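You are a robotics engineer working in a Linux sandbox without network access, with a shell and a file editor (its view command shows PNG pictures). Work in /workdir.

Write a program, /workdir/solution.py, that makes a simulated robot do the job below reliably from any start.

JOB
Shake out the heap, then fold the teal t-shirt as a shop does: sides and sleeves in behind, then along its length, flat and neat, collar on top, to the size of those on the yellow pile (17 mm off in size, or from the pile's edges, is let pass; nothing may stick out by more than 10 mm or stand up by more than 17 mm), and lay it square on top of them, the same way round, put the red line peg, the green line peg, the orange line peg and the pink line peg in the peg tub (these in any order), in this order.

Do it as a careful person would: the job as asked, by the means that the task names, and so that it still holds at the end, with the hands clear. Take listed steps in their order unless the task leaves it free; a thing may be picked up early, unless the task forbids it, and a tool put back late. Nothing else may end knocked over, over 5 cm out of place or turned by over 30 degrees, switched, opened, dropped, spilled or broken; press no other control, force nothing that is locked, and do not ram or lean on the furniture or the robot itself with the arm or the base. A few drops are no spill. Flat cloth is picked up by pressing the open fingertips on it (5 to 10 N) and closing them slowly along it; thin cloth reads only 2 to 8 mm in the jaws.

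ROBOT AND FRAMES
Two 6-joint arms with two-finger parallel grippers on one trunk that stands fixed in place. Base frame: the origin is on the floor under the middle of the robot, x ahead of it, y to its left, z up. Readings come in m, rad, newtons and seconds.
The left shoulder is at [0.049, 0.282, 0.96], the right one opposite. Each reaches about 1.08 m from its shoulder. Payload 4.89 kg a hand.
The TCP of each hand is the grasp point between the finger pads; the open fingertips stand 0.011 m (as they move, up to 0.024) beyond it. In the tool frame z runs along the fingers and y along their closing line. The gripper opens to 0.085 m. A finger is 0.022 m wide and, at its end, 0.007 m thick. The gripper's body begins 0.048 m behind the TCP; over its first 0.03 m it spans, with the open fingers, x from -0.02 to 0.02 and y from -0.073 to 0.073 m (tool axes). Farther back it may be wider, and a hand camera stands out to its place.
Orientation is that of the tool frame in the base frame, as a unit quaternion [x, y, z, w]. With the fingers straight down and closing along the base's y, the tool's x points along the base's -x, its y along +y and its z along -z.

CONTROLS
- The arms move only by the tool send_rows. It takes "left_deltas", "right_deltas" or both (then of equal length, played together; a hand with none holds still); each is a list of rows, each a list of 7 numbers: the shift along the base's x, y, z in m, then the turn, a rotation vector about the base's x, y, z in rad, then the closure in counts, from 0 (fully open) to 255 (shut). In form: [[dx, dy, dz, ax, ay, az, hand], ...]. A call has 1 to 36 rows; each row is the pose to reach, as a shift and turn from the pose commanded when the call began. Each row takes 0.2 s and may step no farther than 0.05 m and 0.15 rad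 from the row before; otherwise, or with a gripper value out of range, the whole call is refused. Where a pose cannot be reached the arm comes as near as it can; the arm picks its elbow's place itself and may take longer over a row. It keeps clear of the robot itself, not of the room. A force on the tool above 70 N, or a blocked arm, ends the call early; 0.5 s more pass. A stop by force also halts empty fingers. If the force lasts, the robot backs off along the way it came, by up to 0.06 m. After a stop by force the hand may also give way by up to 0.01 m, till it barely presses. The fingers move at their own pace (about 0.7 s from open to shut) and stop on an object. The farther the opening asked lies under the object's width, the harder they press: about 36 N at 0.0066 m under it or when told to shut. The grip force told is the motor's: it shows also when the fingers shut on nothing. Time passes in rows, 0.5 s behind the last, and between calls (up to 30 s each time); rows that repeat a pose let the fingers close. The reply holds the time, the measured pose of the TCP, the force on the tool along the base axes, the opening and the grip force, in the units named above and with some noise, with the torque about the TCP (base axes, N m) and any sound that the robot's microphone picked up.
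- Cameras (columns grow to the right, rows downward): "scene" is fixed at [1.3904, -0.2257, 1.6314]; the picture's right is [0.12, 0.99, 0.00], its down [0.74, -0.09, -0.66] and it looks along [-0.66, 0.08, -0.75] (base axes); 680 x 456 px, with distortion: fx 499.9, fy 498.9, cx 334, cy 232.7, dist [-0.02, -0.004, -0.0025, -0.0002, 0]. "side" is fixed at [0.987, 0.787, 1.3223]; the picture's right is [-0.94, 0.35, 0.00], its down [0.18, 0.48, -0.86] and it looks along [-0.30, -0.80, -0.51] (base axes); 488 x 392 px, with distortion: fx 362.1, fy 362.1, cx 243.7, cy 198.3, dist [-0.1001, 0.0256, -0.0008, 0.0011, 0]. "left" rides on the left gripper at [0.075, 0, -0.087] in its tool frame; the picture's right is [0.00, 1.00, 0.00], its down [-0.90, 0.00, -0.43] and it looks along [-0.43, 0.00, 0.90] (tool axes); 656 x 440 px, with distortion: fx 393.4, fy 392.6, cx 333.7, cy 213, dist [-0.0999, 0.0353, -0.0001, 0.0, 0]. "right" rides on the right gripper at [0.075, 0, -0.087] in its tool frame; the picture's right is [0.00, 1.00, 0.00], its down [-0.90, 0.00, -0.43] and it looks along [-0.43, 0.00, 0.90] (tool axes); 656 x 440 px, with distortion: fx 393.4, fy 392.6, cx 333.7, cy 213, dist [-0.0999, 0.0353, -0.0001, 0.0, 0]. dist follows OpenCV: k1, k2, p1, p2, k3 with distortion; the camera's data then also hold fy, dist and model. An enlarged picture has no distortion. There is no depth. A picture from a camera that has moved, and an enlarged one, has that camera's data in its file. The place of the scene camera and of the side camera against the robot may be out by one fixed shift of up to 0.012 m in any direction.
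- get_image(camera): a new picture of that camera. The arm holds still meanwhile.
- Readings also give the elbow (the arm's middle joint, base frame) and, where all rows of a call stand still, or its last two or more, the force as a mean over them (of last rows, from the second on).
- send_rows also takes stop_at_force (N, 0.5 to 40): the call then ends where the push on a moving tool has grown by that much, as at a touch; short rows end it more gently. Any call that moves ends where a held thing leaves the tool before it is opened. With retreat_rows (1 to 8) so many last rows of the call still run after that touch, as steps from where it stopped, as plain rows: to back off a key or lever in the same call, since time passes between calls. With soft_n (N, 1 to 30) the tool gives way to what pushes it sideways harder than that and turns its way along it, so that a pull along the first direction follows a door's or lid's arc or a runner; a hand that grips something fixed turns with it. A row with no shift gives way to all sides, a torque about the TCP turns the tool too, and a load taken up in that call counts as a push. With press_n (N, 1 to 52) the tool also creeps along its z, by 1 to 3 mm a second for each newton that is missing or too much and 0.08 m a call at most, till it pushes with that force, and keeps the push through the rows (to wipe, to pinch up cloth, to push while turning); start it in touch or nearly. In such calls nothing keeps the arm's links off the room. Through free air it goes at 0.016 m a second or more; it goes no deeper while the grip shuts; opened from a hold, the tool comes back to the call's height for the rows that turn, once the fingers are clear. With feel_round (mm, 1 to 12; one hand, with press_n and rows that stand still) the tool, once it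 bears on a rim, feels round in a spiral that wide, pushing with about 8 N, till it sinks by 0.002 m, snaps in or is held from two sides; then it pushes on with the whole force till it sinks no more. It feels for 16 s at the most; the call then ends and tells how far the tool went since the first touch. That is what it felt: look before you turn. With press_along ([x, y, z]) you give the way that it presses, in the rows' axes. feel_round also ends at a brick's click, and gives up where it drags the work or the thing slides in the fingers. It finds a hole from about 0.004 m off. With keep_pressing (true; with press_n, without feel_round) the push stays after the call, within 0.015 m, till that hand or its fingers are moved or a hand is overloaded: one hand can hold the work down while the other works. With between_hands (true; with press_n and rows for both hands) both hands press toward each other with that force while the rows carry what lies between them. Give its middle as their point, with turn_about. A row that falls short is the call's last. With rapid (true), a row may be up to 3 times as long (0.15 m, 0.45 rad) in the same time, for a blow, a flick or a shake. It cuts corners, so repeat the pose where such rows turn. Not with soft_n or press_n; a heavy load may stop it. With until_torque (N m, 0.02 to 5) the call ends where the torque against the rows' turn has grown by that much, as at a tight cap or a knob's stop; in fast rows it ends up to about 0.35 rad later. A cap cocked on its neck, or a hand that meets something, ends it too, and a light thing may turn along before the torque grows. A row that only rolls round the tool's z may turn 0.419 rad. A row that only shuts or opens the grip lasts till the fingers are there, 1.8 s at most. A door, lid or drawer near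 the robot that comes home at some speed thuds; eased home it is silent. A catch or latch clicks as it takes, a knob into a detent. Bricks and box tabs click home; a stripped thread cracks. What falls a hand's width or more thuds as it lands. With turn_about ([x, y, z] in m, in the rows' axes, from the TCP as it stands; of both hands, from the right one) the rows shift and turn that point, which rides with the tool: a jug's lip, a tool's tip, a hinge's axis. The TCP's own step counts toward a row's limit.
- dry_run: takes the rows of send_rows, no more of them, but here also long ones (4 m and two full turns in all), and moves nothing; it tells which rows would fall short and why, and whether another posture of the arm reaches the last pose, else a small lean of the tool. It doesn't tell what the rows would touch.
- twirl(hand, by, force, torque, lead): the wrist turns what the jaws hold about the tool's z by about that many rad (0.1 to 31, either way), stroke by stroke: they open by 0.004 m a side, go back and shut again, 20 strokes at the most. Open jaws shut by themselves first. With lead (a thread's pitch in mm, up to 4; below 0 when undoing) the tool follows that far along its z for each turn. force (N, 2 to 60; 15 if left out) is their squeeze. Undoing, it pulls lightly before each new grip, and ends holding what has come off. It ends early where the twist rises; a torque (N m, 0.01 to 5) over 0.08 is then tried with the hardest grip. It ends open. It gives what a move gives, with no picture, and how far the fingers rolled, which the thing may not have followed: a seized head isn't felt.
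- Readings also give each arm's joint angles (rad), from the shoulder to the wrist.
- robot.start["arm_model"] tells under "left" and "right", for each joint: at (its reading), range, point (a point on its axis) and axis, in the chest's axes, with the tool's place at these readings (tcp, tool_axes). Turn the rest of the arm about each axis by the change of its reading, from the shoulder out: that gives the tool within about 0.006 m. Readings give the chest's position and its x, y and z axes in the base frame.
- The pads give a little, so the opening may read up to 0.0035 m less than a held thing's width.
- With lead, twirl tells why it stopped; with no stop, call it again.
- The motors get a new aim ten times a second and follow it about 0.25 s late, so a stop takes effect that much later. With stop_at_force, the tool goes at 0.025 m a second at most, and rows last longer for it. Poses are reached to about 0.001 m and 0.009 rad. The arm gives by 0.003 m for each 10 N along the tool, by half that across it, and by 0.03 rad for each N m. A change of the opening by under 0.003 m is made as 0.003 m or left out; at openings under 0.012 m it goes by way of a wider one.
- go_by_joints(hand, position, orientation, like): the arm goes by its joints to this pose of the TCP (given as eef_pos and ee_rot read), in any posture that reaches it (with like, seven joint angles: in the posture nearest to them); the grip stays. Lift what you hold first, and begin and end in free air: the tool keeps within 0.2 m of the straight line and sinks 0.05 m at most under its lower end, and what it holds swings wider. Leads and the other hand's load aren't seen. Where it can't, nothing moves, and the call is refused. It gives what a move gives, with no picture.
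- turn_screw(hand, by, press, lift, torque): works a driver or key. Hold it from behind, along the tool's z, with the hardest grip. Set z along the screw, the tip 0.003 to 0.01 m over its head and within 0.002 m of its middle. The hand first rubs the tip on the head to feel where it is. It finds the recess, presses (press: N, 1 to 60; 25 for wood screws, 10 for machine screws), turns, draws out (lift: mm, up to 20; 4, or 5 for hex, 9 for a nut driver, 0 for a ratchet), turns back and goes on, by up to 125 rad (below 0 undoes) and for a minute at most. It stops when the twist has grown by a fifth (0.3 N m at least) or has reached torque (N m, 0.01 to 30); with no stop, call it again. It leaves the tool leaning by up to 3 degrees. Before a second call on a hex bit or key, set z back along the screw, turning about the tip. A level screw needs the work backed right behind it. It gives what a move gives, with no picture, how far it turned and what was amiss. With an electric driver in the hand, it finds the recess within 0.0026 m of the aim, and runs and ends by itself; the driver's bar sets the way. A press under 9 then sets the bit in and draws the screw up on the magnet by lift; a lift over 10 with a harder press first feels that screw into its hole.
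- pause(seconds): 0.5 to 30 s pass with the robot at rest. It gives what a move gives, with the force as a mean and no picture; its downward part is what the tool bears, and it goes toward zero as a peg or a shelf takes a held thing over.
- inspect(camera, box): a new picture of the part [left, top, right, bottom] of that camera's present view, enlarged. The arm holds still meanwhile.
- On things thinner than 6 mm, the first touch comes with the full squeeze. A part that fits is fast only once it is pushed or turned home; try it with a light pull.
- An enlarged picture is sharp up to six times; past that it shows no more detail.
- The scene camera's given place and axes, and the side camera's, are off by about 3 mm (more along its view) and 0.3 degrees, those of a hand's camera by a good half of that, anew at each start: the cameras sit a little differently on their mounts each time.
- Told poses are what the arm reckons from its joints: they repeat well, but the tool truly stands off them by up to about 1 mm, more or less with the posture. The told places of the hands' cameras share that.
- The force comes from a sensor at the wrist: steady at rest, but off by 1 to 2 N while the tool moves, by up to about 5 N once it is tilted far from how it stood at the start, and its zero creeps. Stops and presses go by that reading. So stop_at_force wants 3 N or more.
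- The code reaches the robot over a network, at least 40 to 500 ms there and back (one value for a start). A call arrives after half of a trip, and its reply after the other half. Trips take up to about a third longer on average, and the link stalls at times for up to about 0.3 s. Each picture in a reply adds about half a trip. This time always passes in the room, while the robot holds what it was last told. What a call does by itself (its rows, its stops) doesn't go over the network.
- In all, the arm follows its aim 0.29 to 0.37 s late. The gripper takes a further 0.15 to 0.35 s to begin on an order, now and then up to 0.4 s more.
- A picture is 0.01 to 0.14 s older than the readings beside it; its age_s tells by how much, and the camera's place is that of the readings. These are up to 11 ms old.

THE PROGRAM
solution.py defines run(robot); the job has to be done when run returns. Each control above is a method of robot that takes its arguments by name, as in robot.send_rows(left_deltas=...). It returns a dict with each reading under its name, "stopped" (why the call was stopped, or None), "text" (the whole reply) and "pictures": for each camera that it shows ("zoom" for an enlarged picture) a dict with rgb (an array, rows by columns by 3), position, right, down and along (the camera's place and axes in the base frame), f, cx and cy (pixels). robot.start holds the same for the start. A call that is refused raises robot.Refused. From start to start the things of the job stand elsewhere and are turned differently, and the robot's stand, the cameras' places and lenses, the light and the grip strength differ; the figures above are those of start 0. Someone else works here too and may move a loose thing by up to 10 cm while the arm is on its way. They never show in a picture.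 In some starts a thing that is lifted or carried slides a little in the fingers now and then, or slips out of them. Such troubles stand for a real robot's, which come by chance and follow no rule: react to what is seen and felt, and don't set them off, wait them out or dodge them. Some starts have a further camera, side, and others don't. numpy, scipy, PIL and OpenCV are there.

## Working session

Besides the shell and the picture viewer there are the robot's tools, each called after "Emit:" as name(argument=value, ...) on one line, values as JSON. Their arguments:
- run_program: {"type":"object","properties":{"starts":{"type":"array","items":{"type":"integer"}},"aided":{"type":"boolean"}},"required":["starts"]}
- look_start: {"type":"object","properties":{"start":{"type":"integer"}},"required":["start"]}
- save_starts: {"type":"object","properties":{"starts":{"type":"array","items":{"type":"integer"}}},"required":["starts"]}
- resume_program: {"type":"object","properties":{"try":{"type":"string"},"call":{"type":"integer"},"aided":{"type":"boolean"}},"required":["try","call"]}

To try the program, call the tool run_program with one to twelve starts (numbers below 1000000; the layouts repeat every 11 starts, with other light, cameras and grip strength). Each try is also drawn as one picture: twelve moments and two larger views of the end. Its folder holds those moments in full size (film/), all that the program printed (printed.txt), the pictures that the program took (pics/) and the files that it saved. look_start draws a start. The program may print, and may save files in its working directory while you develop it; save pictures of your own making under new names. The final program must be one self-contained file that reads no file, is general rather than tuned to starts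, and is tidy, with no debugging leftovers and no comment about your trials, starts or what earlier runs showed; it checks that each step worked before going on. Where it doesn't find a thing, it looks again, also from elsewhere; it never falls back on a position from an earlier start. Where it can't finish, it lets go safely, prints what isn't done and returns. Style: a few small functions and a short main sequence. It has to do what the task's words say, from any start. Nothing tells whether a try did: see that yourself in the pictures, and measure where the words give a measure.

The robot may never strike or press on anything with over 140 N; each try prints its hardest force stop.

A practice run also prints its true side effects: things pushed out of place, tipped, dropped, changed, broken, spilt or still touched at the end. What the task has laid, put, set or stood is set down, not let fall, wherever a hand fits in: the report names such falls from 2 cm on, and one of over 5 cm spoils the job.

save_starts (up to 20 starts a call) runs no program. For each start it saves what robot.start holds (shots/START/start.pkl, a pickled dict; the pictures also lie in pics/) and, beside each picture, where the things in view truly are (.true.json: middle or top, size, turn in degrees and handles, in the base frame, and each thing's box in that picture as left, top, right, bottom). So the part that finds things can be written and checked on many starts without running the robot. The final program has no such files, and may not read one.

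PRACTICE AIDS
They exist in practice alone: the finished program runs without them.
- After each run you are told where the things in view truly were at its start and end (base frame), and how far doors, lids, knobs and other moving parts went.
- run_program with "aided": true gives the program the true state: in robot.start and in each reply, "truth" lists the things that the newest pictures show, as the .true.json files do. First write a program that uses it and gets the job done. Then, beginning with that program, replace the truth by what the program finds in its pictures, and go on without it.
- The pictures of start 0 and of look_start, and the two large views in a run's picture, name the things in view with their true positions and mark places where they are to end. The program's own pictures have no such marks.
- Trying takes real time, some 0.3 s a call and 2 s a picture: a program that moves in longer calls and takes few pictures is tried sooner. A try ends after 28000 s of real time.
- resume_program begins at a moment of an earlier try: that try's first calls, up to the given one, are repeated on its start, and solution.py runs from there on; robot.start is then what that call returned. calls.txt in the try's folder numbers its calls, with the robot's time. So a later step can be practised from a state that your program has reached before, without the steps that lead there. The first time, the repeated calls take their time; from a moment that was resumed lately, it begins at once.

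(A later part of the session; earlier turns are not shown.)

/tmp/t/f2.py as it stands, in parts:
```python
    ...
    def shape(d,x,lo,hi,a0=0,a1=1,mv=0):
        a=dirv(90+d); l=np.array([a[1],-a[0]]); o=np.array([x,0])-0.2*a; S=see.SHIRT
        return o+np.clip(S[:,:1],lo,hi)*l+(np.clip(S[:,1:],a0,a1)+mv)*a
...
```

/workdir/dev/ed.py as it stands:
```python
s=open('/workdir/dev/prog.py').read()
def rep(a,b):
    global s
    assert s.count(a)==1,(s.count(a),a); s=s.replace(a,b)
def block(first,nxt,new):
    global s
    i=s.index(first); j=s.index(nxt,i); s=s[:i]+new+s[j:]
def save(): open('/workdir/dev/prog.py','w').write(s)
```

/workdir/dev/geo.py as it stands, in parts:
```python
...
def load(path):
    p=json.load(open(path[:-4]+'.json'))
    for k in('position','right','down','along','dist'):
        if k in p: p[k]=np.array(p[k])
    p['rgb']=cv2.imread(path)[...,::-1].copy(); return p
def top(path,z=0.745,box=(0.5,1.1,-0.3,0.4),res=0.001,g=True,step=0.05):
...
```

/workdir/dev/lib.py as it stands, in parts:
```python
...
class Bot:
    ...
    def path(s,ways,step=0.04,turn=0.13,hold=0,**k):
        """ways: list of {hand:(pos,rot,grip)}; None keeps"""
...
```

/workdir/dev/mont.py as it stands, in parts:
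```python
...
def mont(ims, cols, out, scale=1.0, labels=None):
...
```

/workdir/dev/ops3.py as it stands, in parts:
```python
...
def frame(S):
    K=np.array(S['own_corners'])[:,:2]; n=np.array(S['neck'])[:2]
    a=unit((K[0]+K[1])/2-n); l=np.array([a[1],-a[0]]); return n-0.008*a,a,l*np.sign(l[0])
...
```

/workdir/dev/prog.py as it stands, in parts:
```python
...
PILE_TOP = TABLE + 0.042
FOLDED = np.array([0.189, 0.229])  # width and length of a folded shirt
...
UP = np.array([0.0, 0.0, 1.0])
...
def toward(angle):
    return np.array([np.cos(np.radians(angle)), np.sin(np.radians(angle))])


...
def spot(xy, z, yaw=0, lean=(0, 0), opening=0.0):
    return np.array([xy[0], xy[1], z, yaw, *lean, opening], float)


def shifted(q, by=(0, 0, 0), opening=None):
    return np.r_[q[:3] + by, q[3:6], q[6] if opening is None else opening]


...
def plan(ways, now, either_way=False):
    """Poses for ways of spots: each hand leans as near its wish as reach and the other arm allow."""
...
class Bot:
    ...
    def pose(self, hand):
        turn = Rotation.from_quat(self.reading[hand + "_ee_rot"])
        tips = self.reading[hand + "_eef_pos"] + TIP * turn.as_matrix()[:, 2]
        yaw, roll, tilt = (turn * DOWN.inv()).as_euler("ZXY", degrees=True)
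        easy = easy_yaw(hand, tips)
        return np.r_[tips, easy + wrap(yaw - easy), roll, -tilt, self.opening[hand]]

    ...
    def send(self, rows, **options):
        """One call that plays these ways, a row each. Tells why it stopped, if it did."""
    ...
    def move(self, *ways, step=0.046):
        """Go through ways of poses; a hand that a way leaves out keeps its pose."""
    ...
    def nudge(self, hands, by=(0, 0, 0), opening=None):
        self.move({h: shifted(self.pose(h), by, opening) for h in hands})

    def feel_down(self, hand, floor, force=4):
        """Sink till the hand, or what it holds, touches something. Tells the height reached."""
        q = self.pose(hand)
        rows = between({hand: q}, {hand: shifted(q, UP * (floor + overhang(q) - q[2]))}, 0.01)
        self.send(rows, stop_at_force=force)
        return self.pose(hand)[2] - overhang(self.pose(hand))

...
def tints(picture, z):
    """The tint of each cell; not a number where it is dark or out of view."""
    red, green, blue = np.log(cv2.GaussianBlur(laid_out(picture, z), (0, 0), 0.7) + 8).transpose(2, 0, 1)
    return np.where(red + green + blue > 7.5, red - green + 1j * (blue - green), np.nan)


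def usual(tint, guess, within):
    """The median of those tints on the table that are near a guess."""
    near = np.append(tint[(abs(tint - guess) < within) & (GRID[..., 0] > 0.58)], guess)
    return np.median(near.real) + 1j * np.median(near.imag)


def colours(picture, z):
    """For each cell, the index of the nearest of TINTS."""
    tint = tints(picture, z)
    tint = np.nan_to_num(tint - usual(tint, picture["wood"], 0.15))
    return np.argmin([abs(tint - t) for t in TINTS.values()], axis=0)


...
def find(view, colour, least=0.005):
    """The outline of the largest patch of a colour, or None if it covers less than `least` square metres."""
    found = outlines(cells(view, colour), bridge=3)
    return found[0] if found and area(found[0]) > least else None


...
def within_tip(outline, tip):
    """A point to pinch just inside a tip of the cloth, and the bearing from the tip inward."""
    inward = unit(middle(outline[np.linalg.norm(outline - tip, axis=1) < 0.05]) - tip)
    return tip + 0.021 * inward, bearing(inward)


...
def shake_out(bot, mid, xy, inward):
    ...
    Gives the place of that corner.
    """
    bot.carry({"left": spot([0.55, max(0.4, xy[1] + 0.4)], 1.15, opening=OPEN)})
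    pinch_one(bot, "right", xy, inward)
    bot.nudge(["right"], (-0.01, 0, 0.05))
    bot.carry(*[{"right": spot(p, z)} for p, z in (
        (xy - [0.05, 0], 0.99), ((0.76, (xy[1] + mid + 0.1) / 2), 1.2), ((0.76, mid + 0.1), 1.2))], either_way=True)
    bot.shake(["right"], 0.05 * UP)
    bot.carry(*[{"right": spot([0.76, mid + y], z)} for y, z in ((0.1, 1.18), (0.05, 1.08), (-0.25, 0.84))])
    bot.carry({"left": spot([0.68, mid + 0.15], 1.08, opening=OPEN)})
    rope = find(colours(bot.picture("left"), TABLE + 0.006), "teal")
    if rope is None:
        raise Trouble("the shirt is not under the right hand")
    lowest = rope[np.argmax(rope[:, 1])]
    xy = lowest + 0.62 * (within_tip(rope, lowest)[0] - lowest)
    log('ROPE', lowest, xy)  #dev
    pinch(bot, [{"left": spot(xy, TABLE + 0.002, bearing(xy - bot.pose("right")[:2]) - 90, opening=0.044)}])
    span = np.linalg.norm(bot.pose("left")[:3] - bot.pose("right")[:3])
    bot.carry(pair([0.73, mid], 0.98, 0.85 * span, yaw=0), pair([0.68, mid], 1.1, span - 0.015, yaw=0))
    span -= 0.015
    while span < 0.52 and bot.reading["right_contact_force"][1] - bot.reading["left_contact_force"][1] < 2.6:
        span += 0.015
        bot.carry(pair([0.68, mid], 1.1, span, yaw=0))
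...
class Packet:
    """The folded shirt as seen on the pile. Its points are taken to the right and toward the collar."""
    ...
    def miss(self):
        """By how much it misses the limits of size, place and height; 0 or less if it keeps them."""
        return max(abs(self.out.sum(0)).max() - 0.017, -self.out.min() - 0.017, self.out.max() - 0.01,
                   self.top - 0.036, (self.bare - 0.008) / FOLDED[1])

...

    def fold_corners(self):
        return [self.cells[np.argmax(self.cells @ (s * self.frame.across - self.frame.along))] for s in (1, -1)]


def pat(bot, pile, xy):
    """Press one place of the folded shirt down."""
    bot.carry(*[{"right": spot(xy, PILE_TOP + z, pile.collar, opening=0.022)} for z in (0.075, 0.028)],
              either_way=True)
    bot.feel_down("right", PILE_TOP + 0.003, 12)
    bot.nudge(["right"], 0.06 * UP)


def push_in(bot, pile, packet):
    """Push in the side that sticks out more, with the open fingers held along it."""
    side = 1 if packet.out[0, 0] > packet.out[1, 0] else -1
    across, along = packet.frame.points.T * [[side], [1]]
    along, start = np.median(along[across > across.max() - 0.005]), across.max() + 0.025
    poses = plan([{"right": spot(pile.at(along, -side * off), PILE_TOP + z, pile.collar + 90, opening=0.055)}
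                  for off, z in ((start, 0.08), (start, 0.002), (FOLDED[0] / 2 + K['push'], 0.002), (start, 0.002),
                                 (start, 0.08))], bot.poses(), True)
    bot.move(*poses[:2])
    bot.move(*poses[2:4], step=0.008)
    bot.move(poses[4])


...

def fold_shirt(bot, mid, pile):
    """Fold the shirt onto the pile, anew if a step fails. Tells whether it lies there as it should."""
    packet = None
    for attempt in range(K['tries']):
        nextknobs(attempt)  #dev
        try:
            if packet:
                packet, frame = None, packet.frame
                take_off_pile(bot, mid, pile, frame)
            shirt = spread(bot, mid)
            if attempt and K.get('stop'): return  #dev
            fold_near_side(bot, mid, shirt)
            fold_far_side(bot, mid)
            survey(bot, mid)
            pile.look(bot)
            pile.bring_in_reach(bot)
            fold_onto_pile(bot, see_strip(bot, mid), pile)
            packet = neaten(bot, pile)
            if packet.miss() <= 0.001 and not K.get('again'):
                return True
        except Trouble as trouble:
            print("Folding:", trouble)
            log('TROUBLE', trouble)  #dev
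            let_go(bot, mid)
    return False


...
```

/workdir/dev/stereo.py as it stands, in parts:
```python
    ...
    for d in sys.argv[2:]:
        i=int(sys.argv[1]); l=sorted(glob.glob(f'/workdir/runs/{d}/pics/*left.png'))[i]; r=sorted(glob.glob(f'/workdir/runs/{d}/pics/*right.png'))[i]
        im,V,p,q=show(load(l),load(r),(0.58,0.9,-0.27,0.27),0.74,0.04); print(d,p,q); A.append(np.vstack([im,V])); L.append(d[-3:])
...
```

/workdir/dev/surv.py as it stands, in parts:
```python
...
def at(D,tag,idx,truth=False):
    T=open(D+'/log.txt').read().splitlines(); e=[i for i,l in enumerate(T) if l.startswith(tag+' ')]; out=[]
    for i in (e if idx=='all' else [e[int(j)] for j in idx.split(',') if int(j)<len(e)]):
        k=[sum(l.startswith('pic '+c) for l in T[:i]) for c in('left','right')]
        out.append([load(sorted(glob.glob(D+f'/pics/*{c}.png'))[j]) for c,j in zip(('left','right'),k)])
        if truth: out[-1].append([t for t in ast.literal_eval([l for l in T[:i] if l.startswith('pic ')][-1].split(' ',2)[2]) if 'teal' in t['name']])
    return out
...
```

View /workdir/v/a.png

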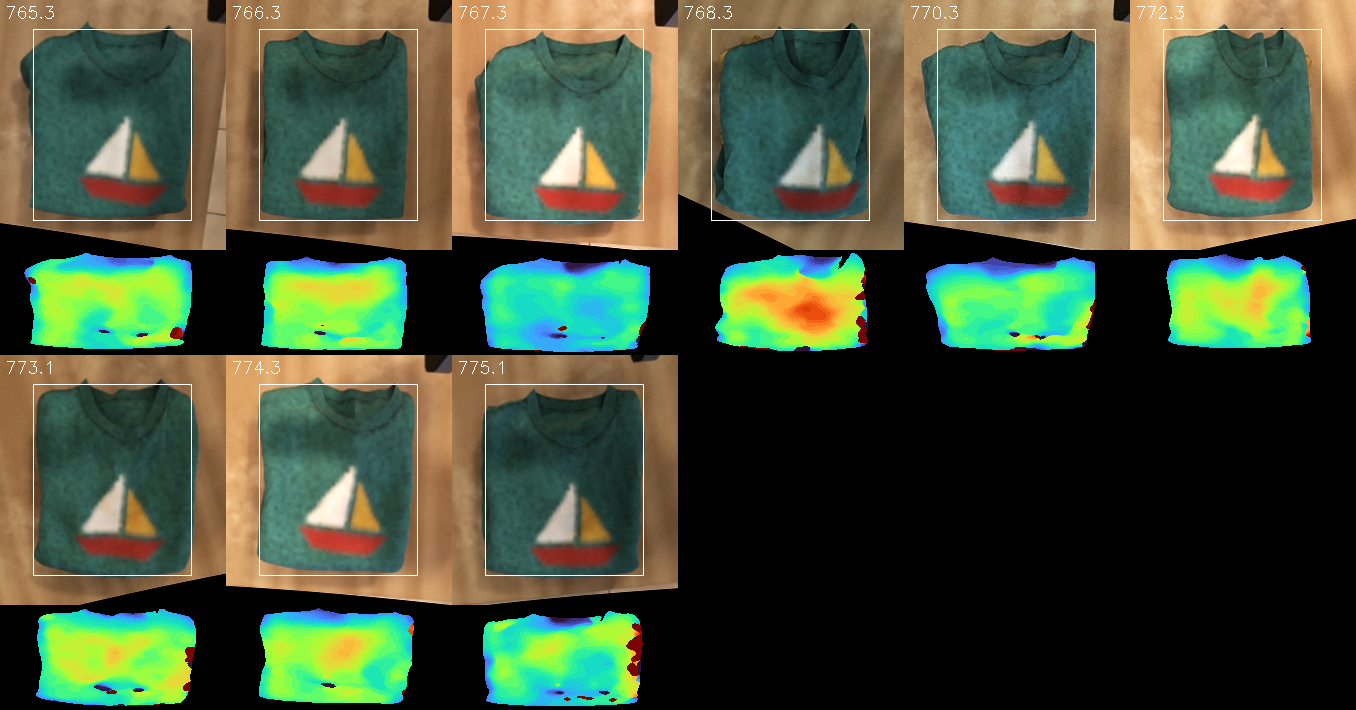

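```bash
cd /workdir; rm -f v/a.png; RES=0.0032 python3 dev/surv.py FIT+FIT+FIT+STRIP 1+2+3+0 9 '023*'; for n in 764 769 771; do grep -E '^(FIT|PINCH|TIP|ROPE|UNR|TRO)' runs/023_start$n/log.txt | cut -c1-120; echo; done
```

```text
FIT [0.0238 0.0162 0.0164] False [ 1.10439498 -0.20987661] 179.73907242679866 -27.81122032270044
TIP [ 0.90340949 -0.34225651] 34.00145456625815 0
PINCH 0 0.002 [0.0038]
ROPE [0.788 0.318] [0.78424563 0.30553304]
PINCH 0 0.002 [0.0046]
FIT [0.0083 0.0036 0.0102] True [0.6852583  0.01034585] 52.21471579556813 52.03528108900305
UNREACH 0.003
PINCH 0 0.002 [0.0038, 0.0046]
FIT [0.0078 0.0041 0.0066] True [ 0.83094617 -0.00380714] 113.46186627250005 113.65564793673659
UNREACH 0.009
PINCH 0 0.002 [0.0035, 0.0038]
UNREACH move 0.009
FIT [0.0092 0.0041 0.0042] True [ 0.8073762  -0.01490789] 105.11712328208843 104.8572913201735
TIP [0.59127313 0.03292594] 14.857291320173509 1
PINCH 0 0.002 [0.0046]
ROPE [0.836 0.27 ] [0.82807428 0.25967027]
PINCH 0 0.002 [0.0077]
TROUBLE the shirt does not lie open

FIT [0.024  0.0165 0.0166] False [ 1.07049382 -0.37790374] -173.7360173763927 -19.566236917185563
TIP [ 0.89475711 -0.53105919] 45.354402363676684 0
PINCH 0 0.002 [0.005]
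ROPE [0.804 0.026] [0.80093785 0.01334521]
PINCH 0 0.002 [0.0029]
FIT [0.007  0.0037 0.0099] True [ 0.6915388  -0.26515808] 60.12511382391203 60.00432402465213
PINCH 0 0.002 [0.004, 0.004]
FIT [0.01   0.0064 0.0058] True [ 0.83105053 -0.24793443] 110.40357854296641 111.92488974214865
TIP [ 0.9766344  -0.08622574] -161.0277485268331 1
UNREACH 0.066
PINCH 0 0.002 [0.0032]
ROPE [0.782 0.076] [0.77862398 0.06342531]
PINCH 0 0.002 [0.0043]
FIT [0.0095 0.0026 0.0104] True [ 0.69833702 -0.2821525 ] 57.37716510860273 61.63249844624933
PINCH 0 0.002 [0.004, 0.0036]
TROUBLE the shirt does not lie open

FIT [0.0237 0.0164 0.0165] False [ 1.11106357 -0.19173573] -160.08868862071472 -20.667201362227186
TIP [ 0.95231564 -0.38863568] 47.02357768793754 0
PINCH 0 0.002 [0.0059]
ROPE [0.8   0.234] [0.80205867 0.22114379]
PINCH 0 0.002 [0.005]
FIT [0.0092 0.0033 0.0104] True [ 0.71699937 -0.06801391] 59.15660787643211 59.441501873999734
PINCH 0 0.002 [0.0056, 0.004]
FIT [0.0086 0.0047 0.0058] True [ 0.8344323  -0.02232806] 111.53199178081333 112.3382491731625
PINCH 0 0.002 [0.0036, 0.0053]
FIT [0.0094 0.0069 0.0057] True [ 0.81221782 -0.03173218] 107.35655289528606 110.20637558877945
TIP [0.83780796 0.31287002] -32.005383208088716 0
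UNREACH 0.012
UNREACH 0.04
UNREACH 0.057
UNREACH 0.125
UNREACH 0.132
UNREACH move 0.017
PINCH 0 0.002 [0.0089]
UNREACH move 0.041
TROUBLE a hand fell short
```

View /workdir/v/a.png

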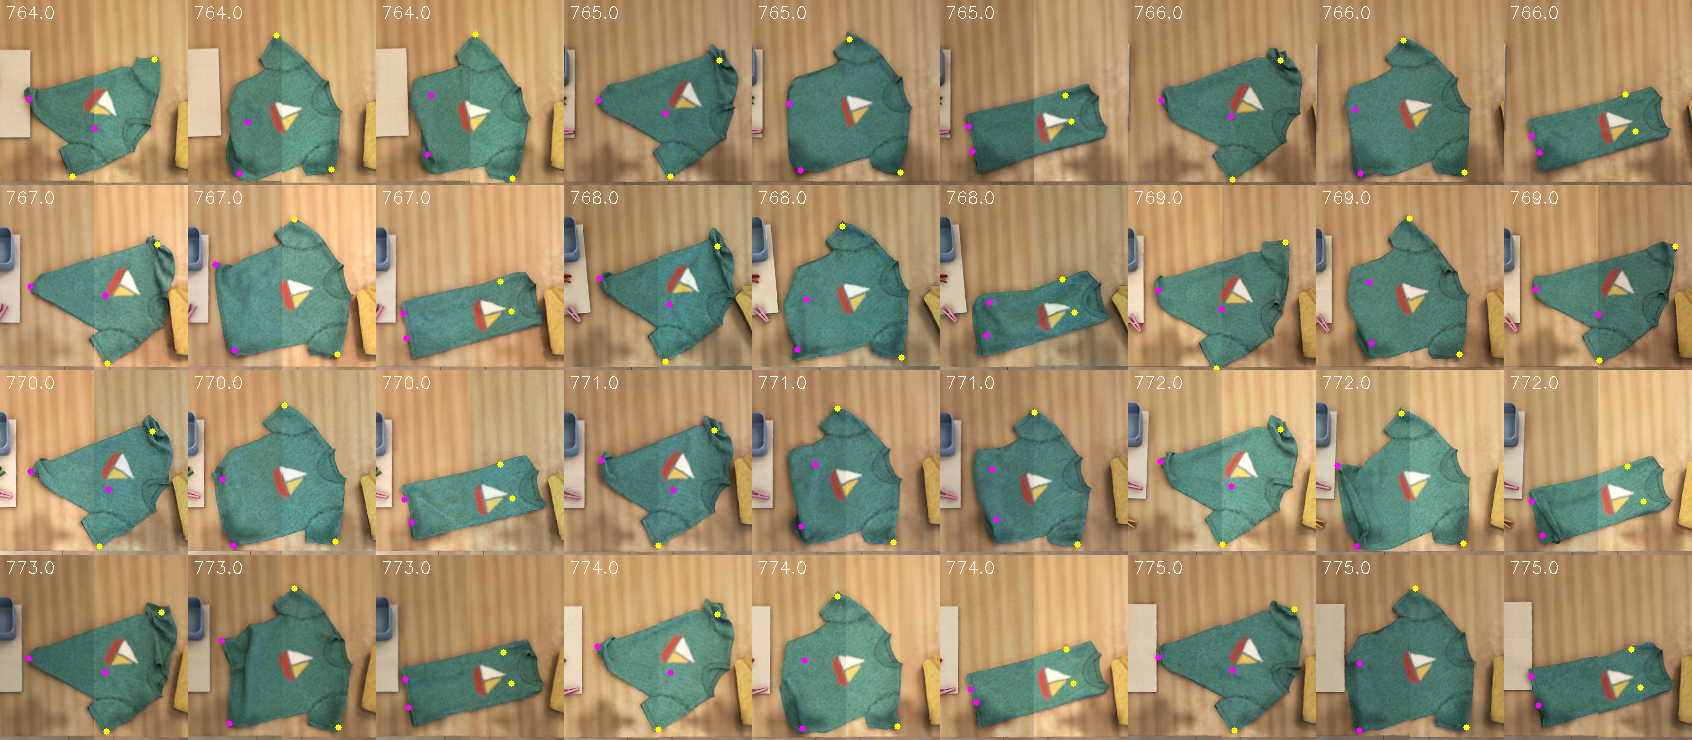

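```bash
cd /workdir; cat dev/knobs_018.py | tail -12; cat > /tmp/t/hc.py <<'E'
import sys; sys.path.insert(0,'/workdir/dev')
from surv import *
import re
R=[]
for D in sorted(sum([glob.glob(f'/workdir/runs/{a}*') for a in sys.argv[1:]],[])):
    X=at(D,'FIT','1,2',True); T=open(D+'/log.txt').read().splitlines()
    if len(X)<2: continue
    (l,r,S),(l2,r2,S2)=X; K=np.array(S[0]['own_corners']); c=K[np.argmax(K[:2,1])]; K2=np.array(S2[0]['own_corners'])
    d=np.linalg.norm(K2[0,:2]-K2[1,:2]); pin=[re.findall(r'0\.\d+',x)[1:] for x in T if x.startswith('PINCH')]
    res=0.0009; im=top(l,0.746,(c[0]-0.07,c[0]+0.05,c[1]-0.12,c[1]+0.035),res,False); im=np.uint8(255*(im/255.)**0.7); cv2.circle(im,(int(0.035/res),int(0.05/res)),3,(255,0,255),-1)
    mid=(l2['position'][1]+r2['position'][1])/2; b=top(l2,0.746,(0.55,0.98,mid,mid+0.28),0.0032,False); b=np.uint8(255*(b/255.)**0.7)
    for p in K2[:2]: cv2.circle(b,(int((mid+0.28-p[1])/0.0032),int((0.98-p[0])/0.0032)),2,(255,0,255),-1)
    h=min(len(im),len(b)); R.append((d,np.hstack([im[:h],b[:h]]),f"{D[-3:]} {d*1e3:.0f} p{float(pin[1][0])*1e4:.0f} {float(pin[2][0])*1e4:.0f} z{(c[2]-0.74)*1e3:.0f}"))
R.sort(key=lambda r:r[0]); h=min(r[1].shape[0] for r in R); w=min(r[1].shape[1] for r in R)
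mont([r[1][:h,:w] for r in R],6,'/workdir/v/a.png',1,[r[2] for r in R])
E
rm -f v/a.png; python3 /tmp/t/hc.py 021 022 023
```

```text
TUCKS=dict(
 line=[(0.02,0.04,0),(0.085,0.11,0),(0.165,0.175,0),(0.16,0.148,10),(0.13,0.118,20),(0.08,0.075,30),(0.03,0.034,40),(0.0,0.006,40)],
 low=[(0.02,0.04,0),(0.085,0.11,0),(0.165,0.172,0),(0.195,0.168,0),(0.19,0.14,10),(0.15,0.1,20),(0.09,0.062,30),(0.035,0.03,40),(0,0.006,40)],
 back=[(0.02,0.04,0),(0.085,0.11,0),(0.165,0.172,0),(0.225,0.16,0),(0.215,0.135,10),(0.16,0.115,20),(0.09,0.085,30),(0.035,0.04,40),(0,0.006,40)])
BASE=dict(f=(0.082,0.084),W=(0.16,0.162),w=0.046,taut=0.012,tuck=TUCKS['line'],inset=0.045,wy=0.056,al=0.229,tauty=0.008,inward=33,tries=1,again=0,pegs=0,shake=0,shoulders=0,hem=(0.016,0.018),
 lay=((0.115,0.215,20),(0.1,0.195,25),(0.005,0.125,35),(-0.066,0.05,45),(-0.089,0.015,45)))
def vary(n,k):
    i=({723:724,724:723}.get(n,n)-716)%24
    v=[dict(hem=(0.016,0.018)),dict(hem=(0.011,0.04)),dict(hem=(0.011,0.065)),dict(shoulders=1)][i%4]
    t=list(TUCKS)[i%3]; wy,al=[(0.056,0.229),(0.07,0.227),(0.083,0.224)][(i//3+i//12)%3]
    return dict(v,t=t,wy=wy,al=al,shake=(i//4+i//12)%2 if i%4 else 1)
```

View /workdir/v/a.png

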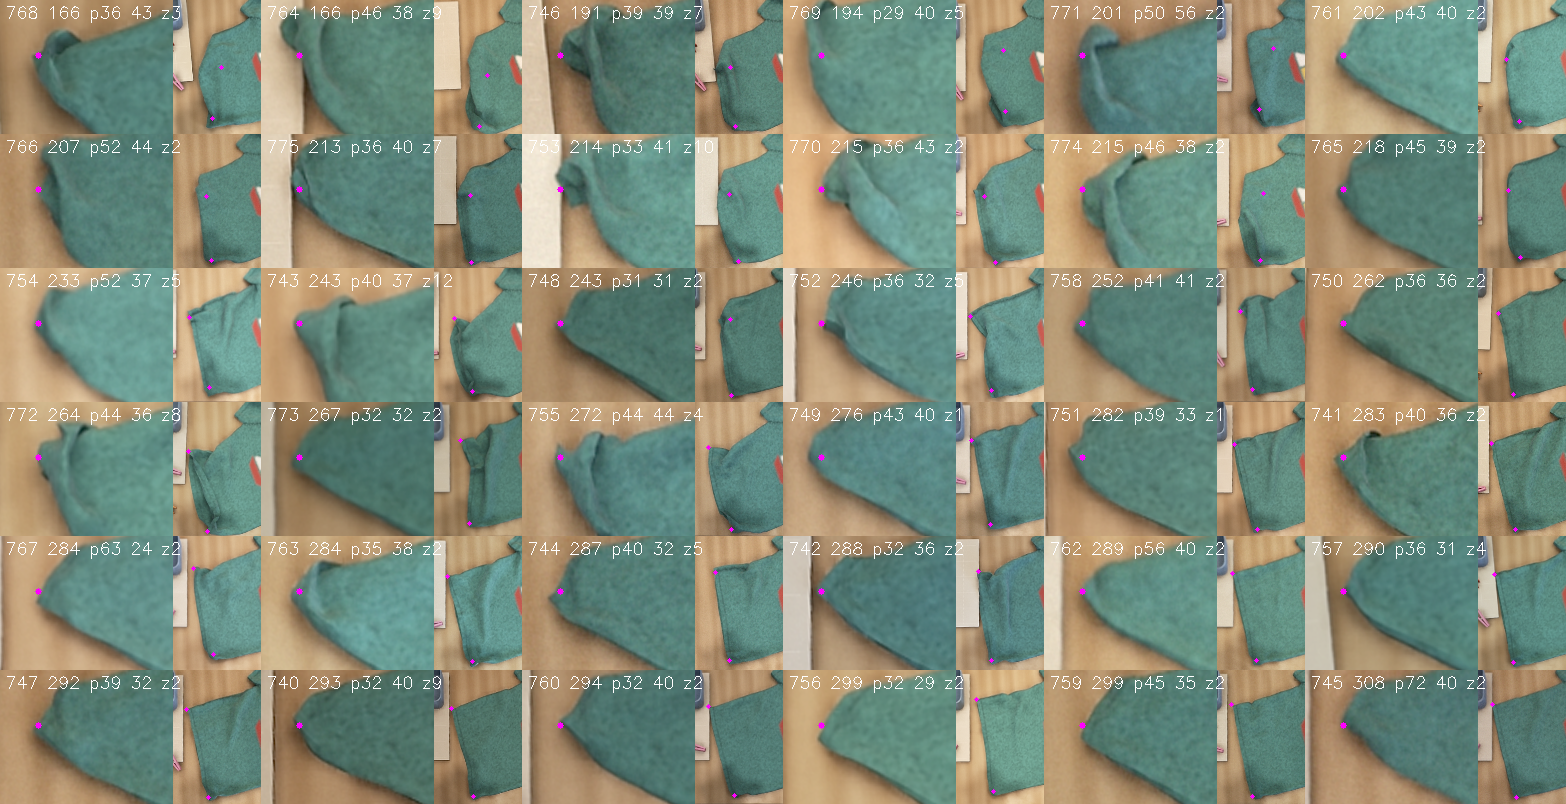

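```bash
cd /workdir; cat > /tmp/t/rp.py <<'E'
import sys; sys.path.insert(0,'/workdir/dev')
from surv import *
import re
R=[]
for D in sorted(sum([glob.glob(f'/workdir/runs/{a}*') for a in sys.argv[1:]],[])):
    X=at(D,'FIT','2',True); T=open(D+'/log.txt').read().splitlines()
    if len(X)<1: continue
    K2=np.array(X[0][2][0]['own_corners']); d=np.linalg.norm(K2[0,:2]-K2[1,:2])
    (l,r,S),=at(D,'ROPE','0',True); v=[float(x) for x in re.findall(r'-?\d+\.\d*',[x for x in T if x.startswith('ROPE')][0])]; c=np.array(v[:2]); xy=np.array(v[2:4])
    K=np.array(S[0]['own_corners']); res=0.0007; B=(c[0]-0.075,c[0]+0.06,c[1]-0.13,c[1]+0.02)
    im=top(l,0.746,B,res,False); im=np.uint8(255*(im/255.)**0.65); px=lambda p:(int((B[3]-p[1])/res),int((B[1]-p[0])/res))
    for p in K[:2]: cv2.circle(im,px(p),3,(255,0,255),-1)
    cv2.circle(im,px(xy),4,(255,255,255),1); k=K[np.argmax(K[:2,1])]
    R.append((d,im,f"{D[-3:]} {d*1e3:.0f} z{(k[2]-0.74)*1e3:.0f} d{np.linalg.norm(k[:2]-xy)*1e3:.0f}"))
R.sort(key=lambda r:r[0]); h=min(r[1].shape[0] for r in R); w=min(r[1].shape[1] for r in R)
mont([r[1][:h,:w] for r in R],9,'/workdir/v/a.png',1,[r[2] for r in R])
E
rm -f v/a.png; python3 /tmp/t/rp.py 021 022 023
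```

```text
(no output)
```

View /workdir/v/a.png

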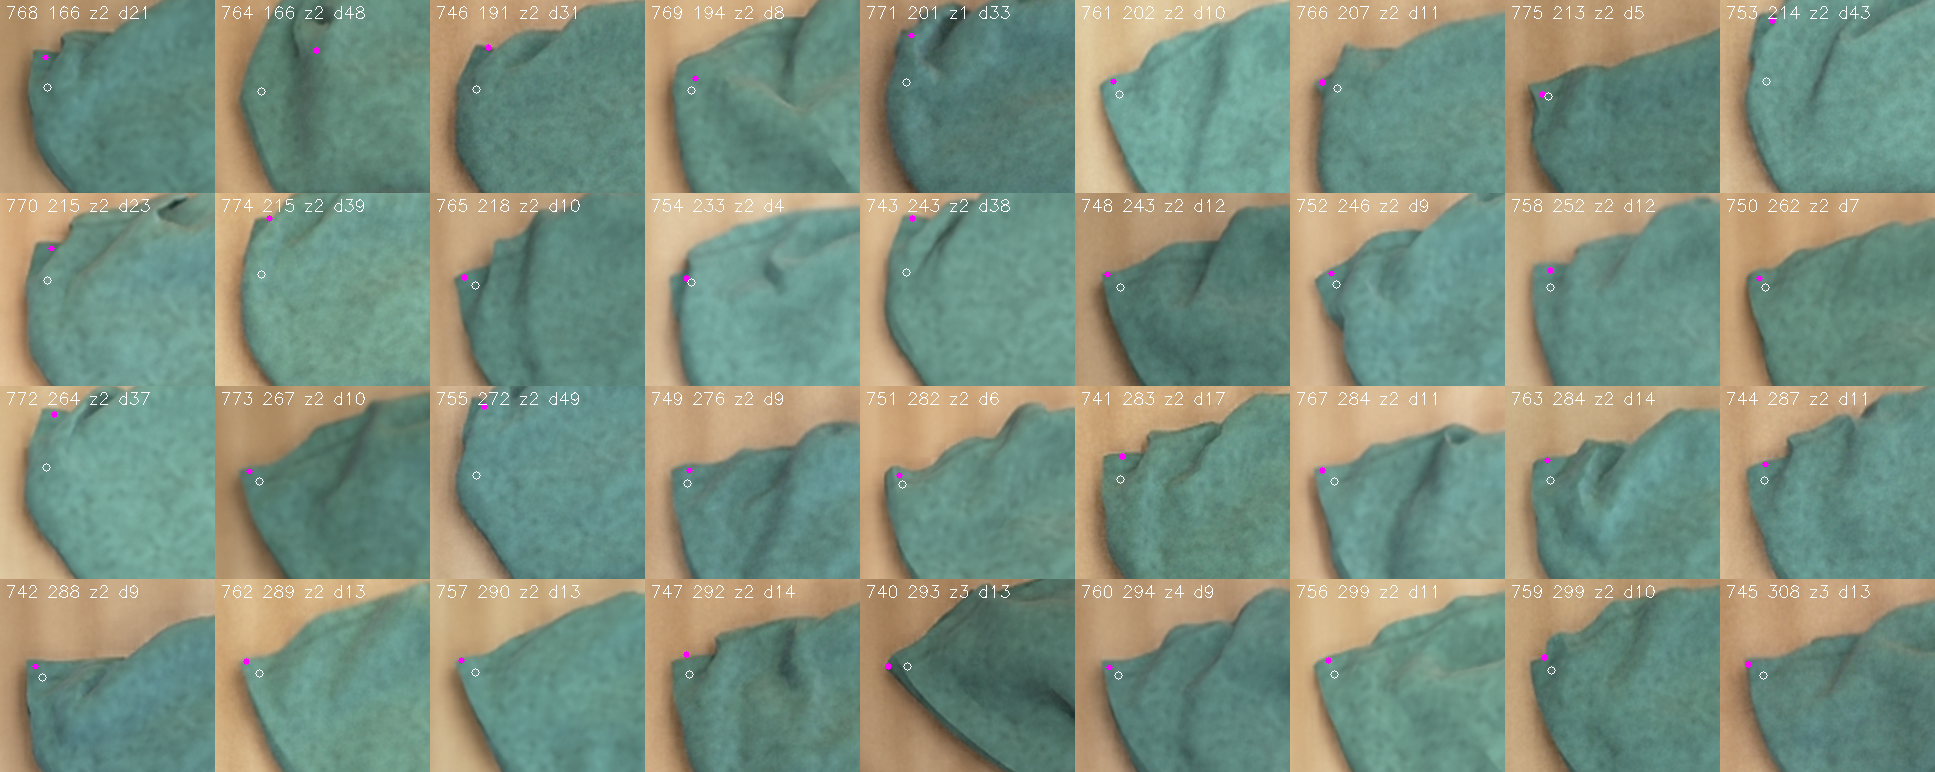

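```bash
cd /workdir; cat > /tmp/t/rq.py <<'E'
import sys; sys.path.insert(0,'/workdir/dev')
from surv import *
import prog as P
R=[]
for D in sorted(sum([glob.glob(f'/workdir/runs/{a}*') for a in sys.argv[1:]],[])):
    (l,r,S),=at(D,'ROPE','0',True); K=np.array(S[0]['own_corners']); k=K[np.argmax(K[:2,1])][:2]
    w=P.usual(P.tints(load(sorted(glob.glob(D+'/pics/*left.png'))[1]),P.TABLE),P.WOOD,0.7)
    rope=P.find(P.colours({**l,'wood':w},0.746),'teal'); row=[]
    for a in(0,20,30,35,40,45):
        near=rope[rope[:,1]>rope[:,1].max()-0.025]
        t=near[np.argmax(near@P.toward(90-a))]; row.append(np.linalg.norm(t+0.62*(P.within_tip(rope,t)[0]-t)-k)*1e3)
    R.append(row)
R=np.array(R); print(np.round(R[R.max(1)>19]).T); print((R>19).sum(0),R.mean(0).round(1))
E
cd /tmp/t; python3 rq.py 018 019 021 022 023
```

```text
Traceback (most recent call last):
  File "/tmp/t/rq.py", line 6, in <module>
    (l,r,S),=at(D,'ROPE','0',True); K=np.array(S[0]['own_corners']); k=K[np.argmax(K[:2,1])][:2]
    ^^^^^^^^
ValueError: not enough values to unpack (expected 1, got 0)
```

```bash
cd /tmp/t; sed -i "s/^    (l,r,S),=at(D,'ROPE'/    if not at(D,'ROPE','0'): continue\n&/" rq.py; python3 rq.py 018 019 021 022 023
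```

```text
[[47. 16. 24. 52. 25. 18. 38. 31. 43. 49. 48. 11. 21. 23. 33. 37. 39.]
 [41. 16. 13. 11. 12. 18. 21. 26.  9.  8. 35. 11.  6.  7.  7. 21. 13.]
 [16. 16. 13. 11. 12. 18. 12. 15.  7.  6. 26. 11.  6.  7.  7. 10. 13.]
 [16. 16. 13. 11. 12. 18. 12. 15.  7.  6. 28. 11.  6.  7.  7. 10. 13.]
 [16. 16. 13. 11. 12. 18. 12. 15.  7.  6. 28. 22.  6.  7.  7. 10. 13.]
 [15. 19. 11. 10. 10. 20. 11. 11.  7.  6. 28. 24.  6.  6.  8.  9. 11.]]
[14  5  1  1  2  4] [17.1 11.8 10.7 10.8 11.  10.8]
```

```bash
cd /workdir; python3 - <<'E'
exec(open('dev/ed.py').read())
rep("""    lowest = rope[np.argmax(rope[:, 1])]
""","""    end = rope[rope[:, 1] > rope[:, 1].max() - 0.025]
    lowest = end[np.argmax(end @ toward(58))]  # where the end lies blunt, the corner is on its far side
""")
rep("for y, z in ((0.1, 1.18), (0.05, 1.08), (-0.25, 0.84))])","for y, z in K['rope']])")
block("def push_in(","def fold_shirt(",'''def stroke(bot, pile, along, start, end):
    """Press on one side of the folded shirt, with the open fingers held along it, and draw it in or out."""
    poses = plan([{"right": spot(pile.at(along, -start), PILE_TOP + z, pile.collar + 90, opening=0.05)}
                  for z in (0.075, 0.03)], bot.poses(), True)
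    bot.move(*poses)
    bot.feel_down("right", PILE_TOP + 0.002, K['stroke'])
    q, by = bot.pose("right"), np.r_[(start - end) * toward(pile.collar + 90), 0]
    log('STROKE', np.round([along, start, end, q[2] - PILE_TOP], 3))  #dev
    bot.send([{"right": shifted(q, k * by)} for k in (0.25, 0.5, 0.75, 1, 1)])
    bot.nudge(["right"], 0.06 * UP)


def neaten(bot, pile):
    """Pat the shirt on the pile down and draw its sides to the pile's. Gives how it then lies."""
    packet = Packet(bot, pile)
    for again in range(4):
        bumps = [*packet.bumps(4), *packet.fold_corners()] if not again else list(packet.bumps(3 * (packet.top > 0.033)))
        strokes = packet.strokes() if again else []
        if not bumps + strokes or packet.miss() > 0.03:
            break
        for xy in bumps:
            pat(bot, pile, xy)
        for way in strokes:
            stroke(bot, pile, *way)
        packet = Packet(bot, pile)
    return packet


''')
rep('''    def fold_corners(self):''','''    def strokes(self):
        """For each side that lies too far out or in: where along it to press, and from where to where to draw."""
        found = []
        for side, out in zip((1, -1), self.out[:, 0]):
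            across, along = self.frame.points.T * [[side], [1]]
            along = np.clip(np.median(along[across > across.max() - 0.005]), -0.06, 0.06)
            start = FOLDED[0] / 2 + min(out, 0.012) - 0.02
            if out > K['limits'][0] or out < K['limits'][1]:
                found.append((along, side * start, side * (start - 1.5 * np.clip(out, -0.012, 0.012))))
        return found

    def fold_corners(self):''')
save()
E
python3 - <<'E'
p='/workdir/dev/knobs.py'; s=open(p).read()
s=s[:s.index('def vary')]+'''BASE.update(W=(0.177,0.179),inward=(22,55),inset=0.048,limits=(0.003,-0.005))
ROPES=[((0.1,1.18),(0.05,1.08),(-0.25,0.84)),((0.1,1.2),(0.04,1.16),(-0.12,1.04),(-0.27,0.86))]
def vary(n,k):
    i=n-776
    return dict(rope=ROPES[i%2],stroke=[3,7][i//2%2])
'''
open(p,'w').write(s)
E
sed -i 's/,re.sub(r"\[{}.:,\]|0\\.0?",..,last(.VARY.)\[5:\]),/,/' dev/ends.py; grep -n "print(f" dev/ends.py | cut -c1-250
cp dev/prog.py solution.py; cd /tmp/t; rm -f log.txt; OFF=0.009 python3 /workdir/dev/sim.py 776 777 779 780 781 782; grep -E '^(UNR|CLO|Tra|TRO|=====T|STRO)' log.txt | uniq | cut -c1-60 | awk '!s[$0]++'
```

```text
33:        print(f'{n}.{m}',txt.replace(',','').replace('.',''),'top',S and round((S[0]['top_z']-0.782)*1e3),'strip',last('STRIP')[7:30].replace(',',''),'Y',re.sub(r'0\.00?|[][,]','',last('PINCH 0 0.005')[14:]))
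STROKE [-0.01   0.066  0.079 -0.001]
STROKE [-0.01  -0.084 -0.07  -0.001]
=====T 242 5 ['strip', 'down', 'diag', 'flat', 'half', 'stri
STROKE [-0.011  0.066  0.079 -0.001]
STROKE [-0.01  -0.083 -0.07  -0.001]
=====T 260 5 ['strip', 'down', 'diag', 'flat', 'half', 'stri
STROKE [-0.002 -0.083 -0.07  -0.001]
=====T 276 5 ['strip', 'down', 'diag', 'flat', 'half', 'stri
STROKE [-0.012  0.066  0.079 -0.001]
STROKE [-0.011 -0.084 -0.07  -0.001]
=====T 263 5 ['strip', 'down', 'diag', 'flat', 'half', 'stri
STROKE [-0.012 -0.083 -0.07  -0.001]
=====T 265 5 ['strip', 'down', 'diag', 'flat', 'half', 'stri
=====T 281 5 ['strip', 'down', 'diag', 'flat', 'half', 'stri
```

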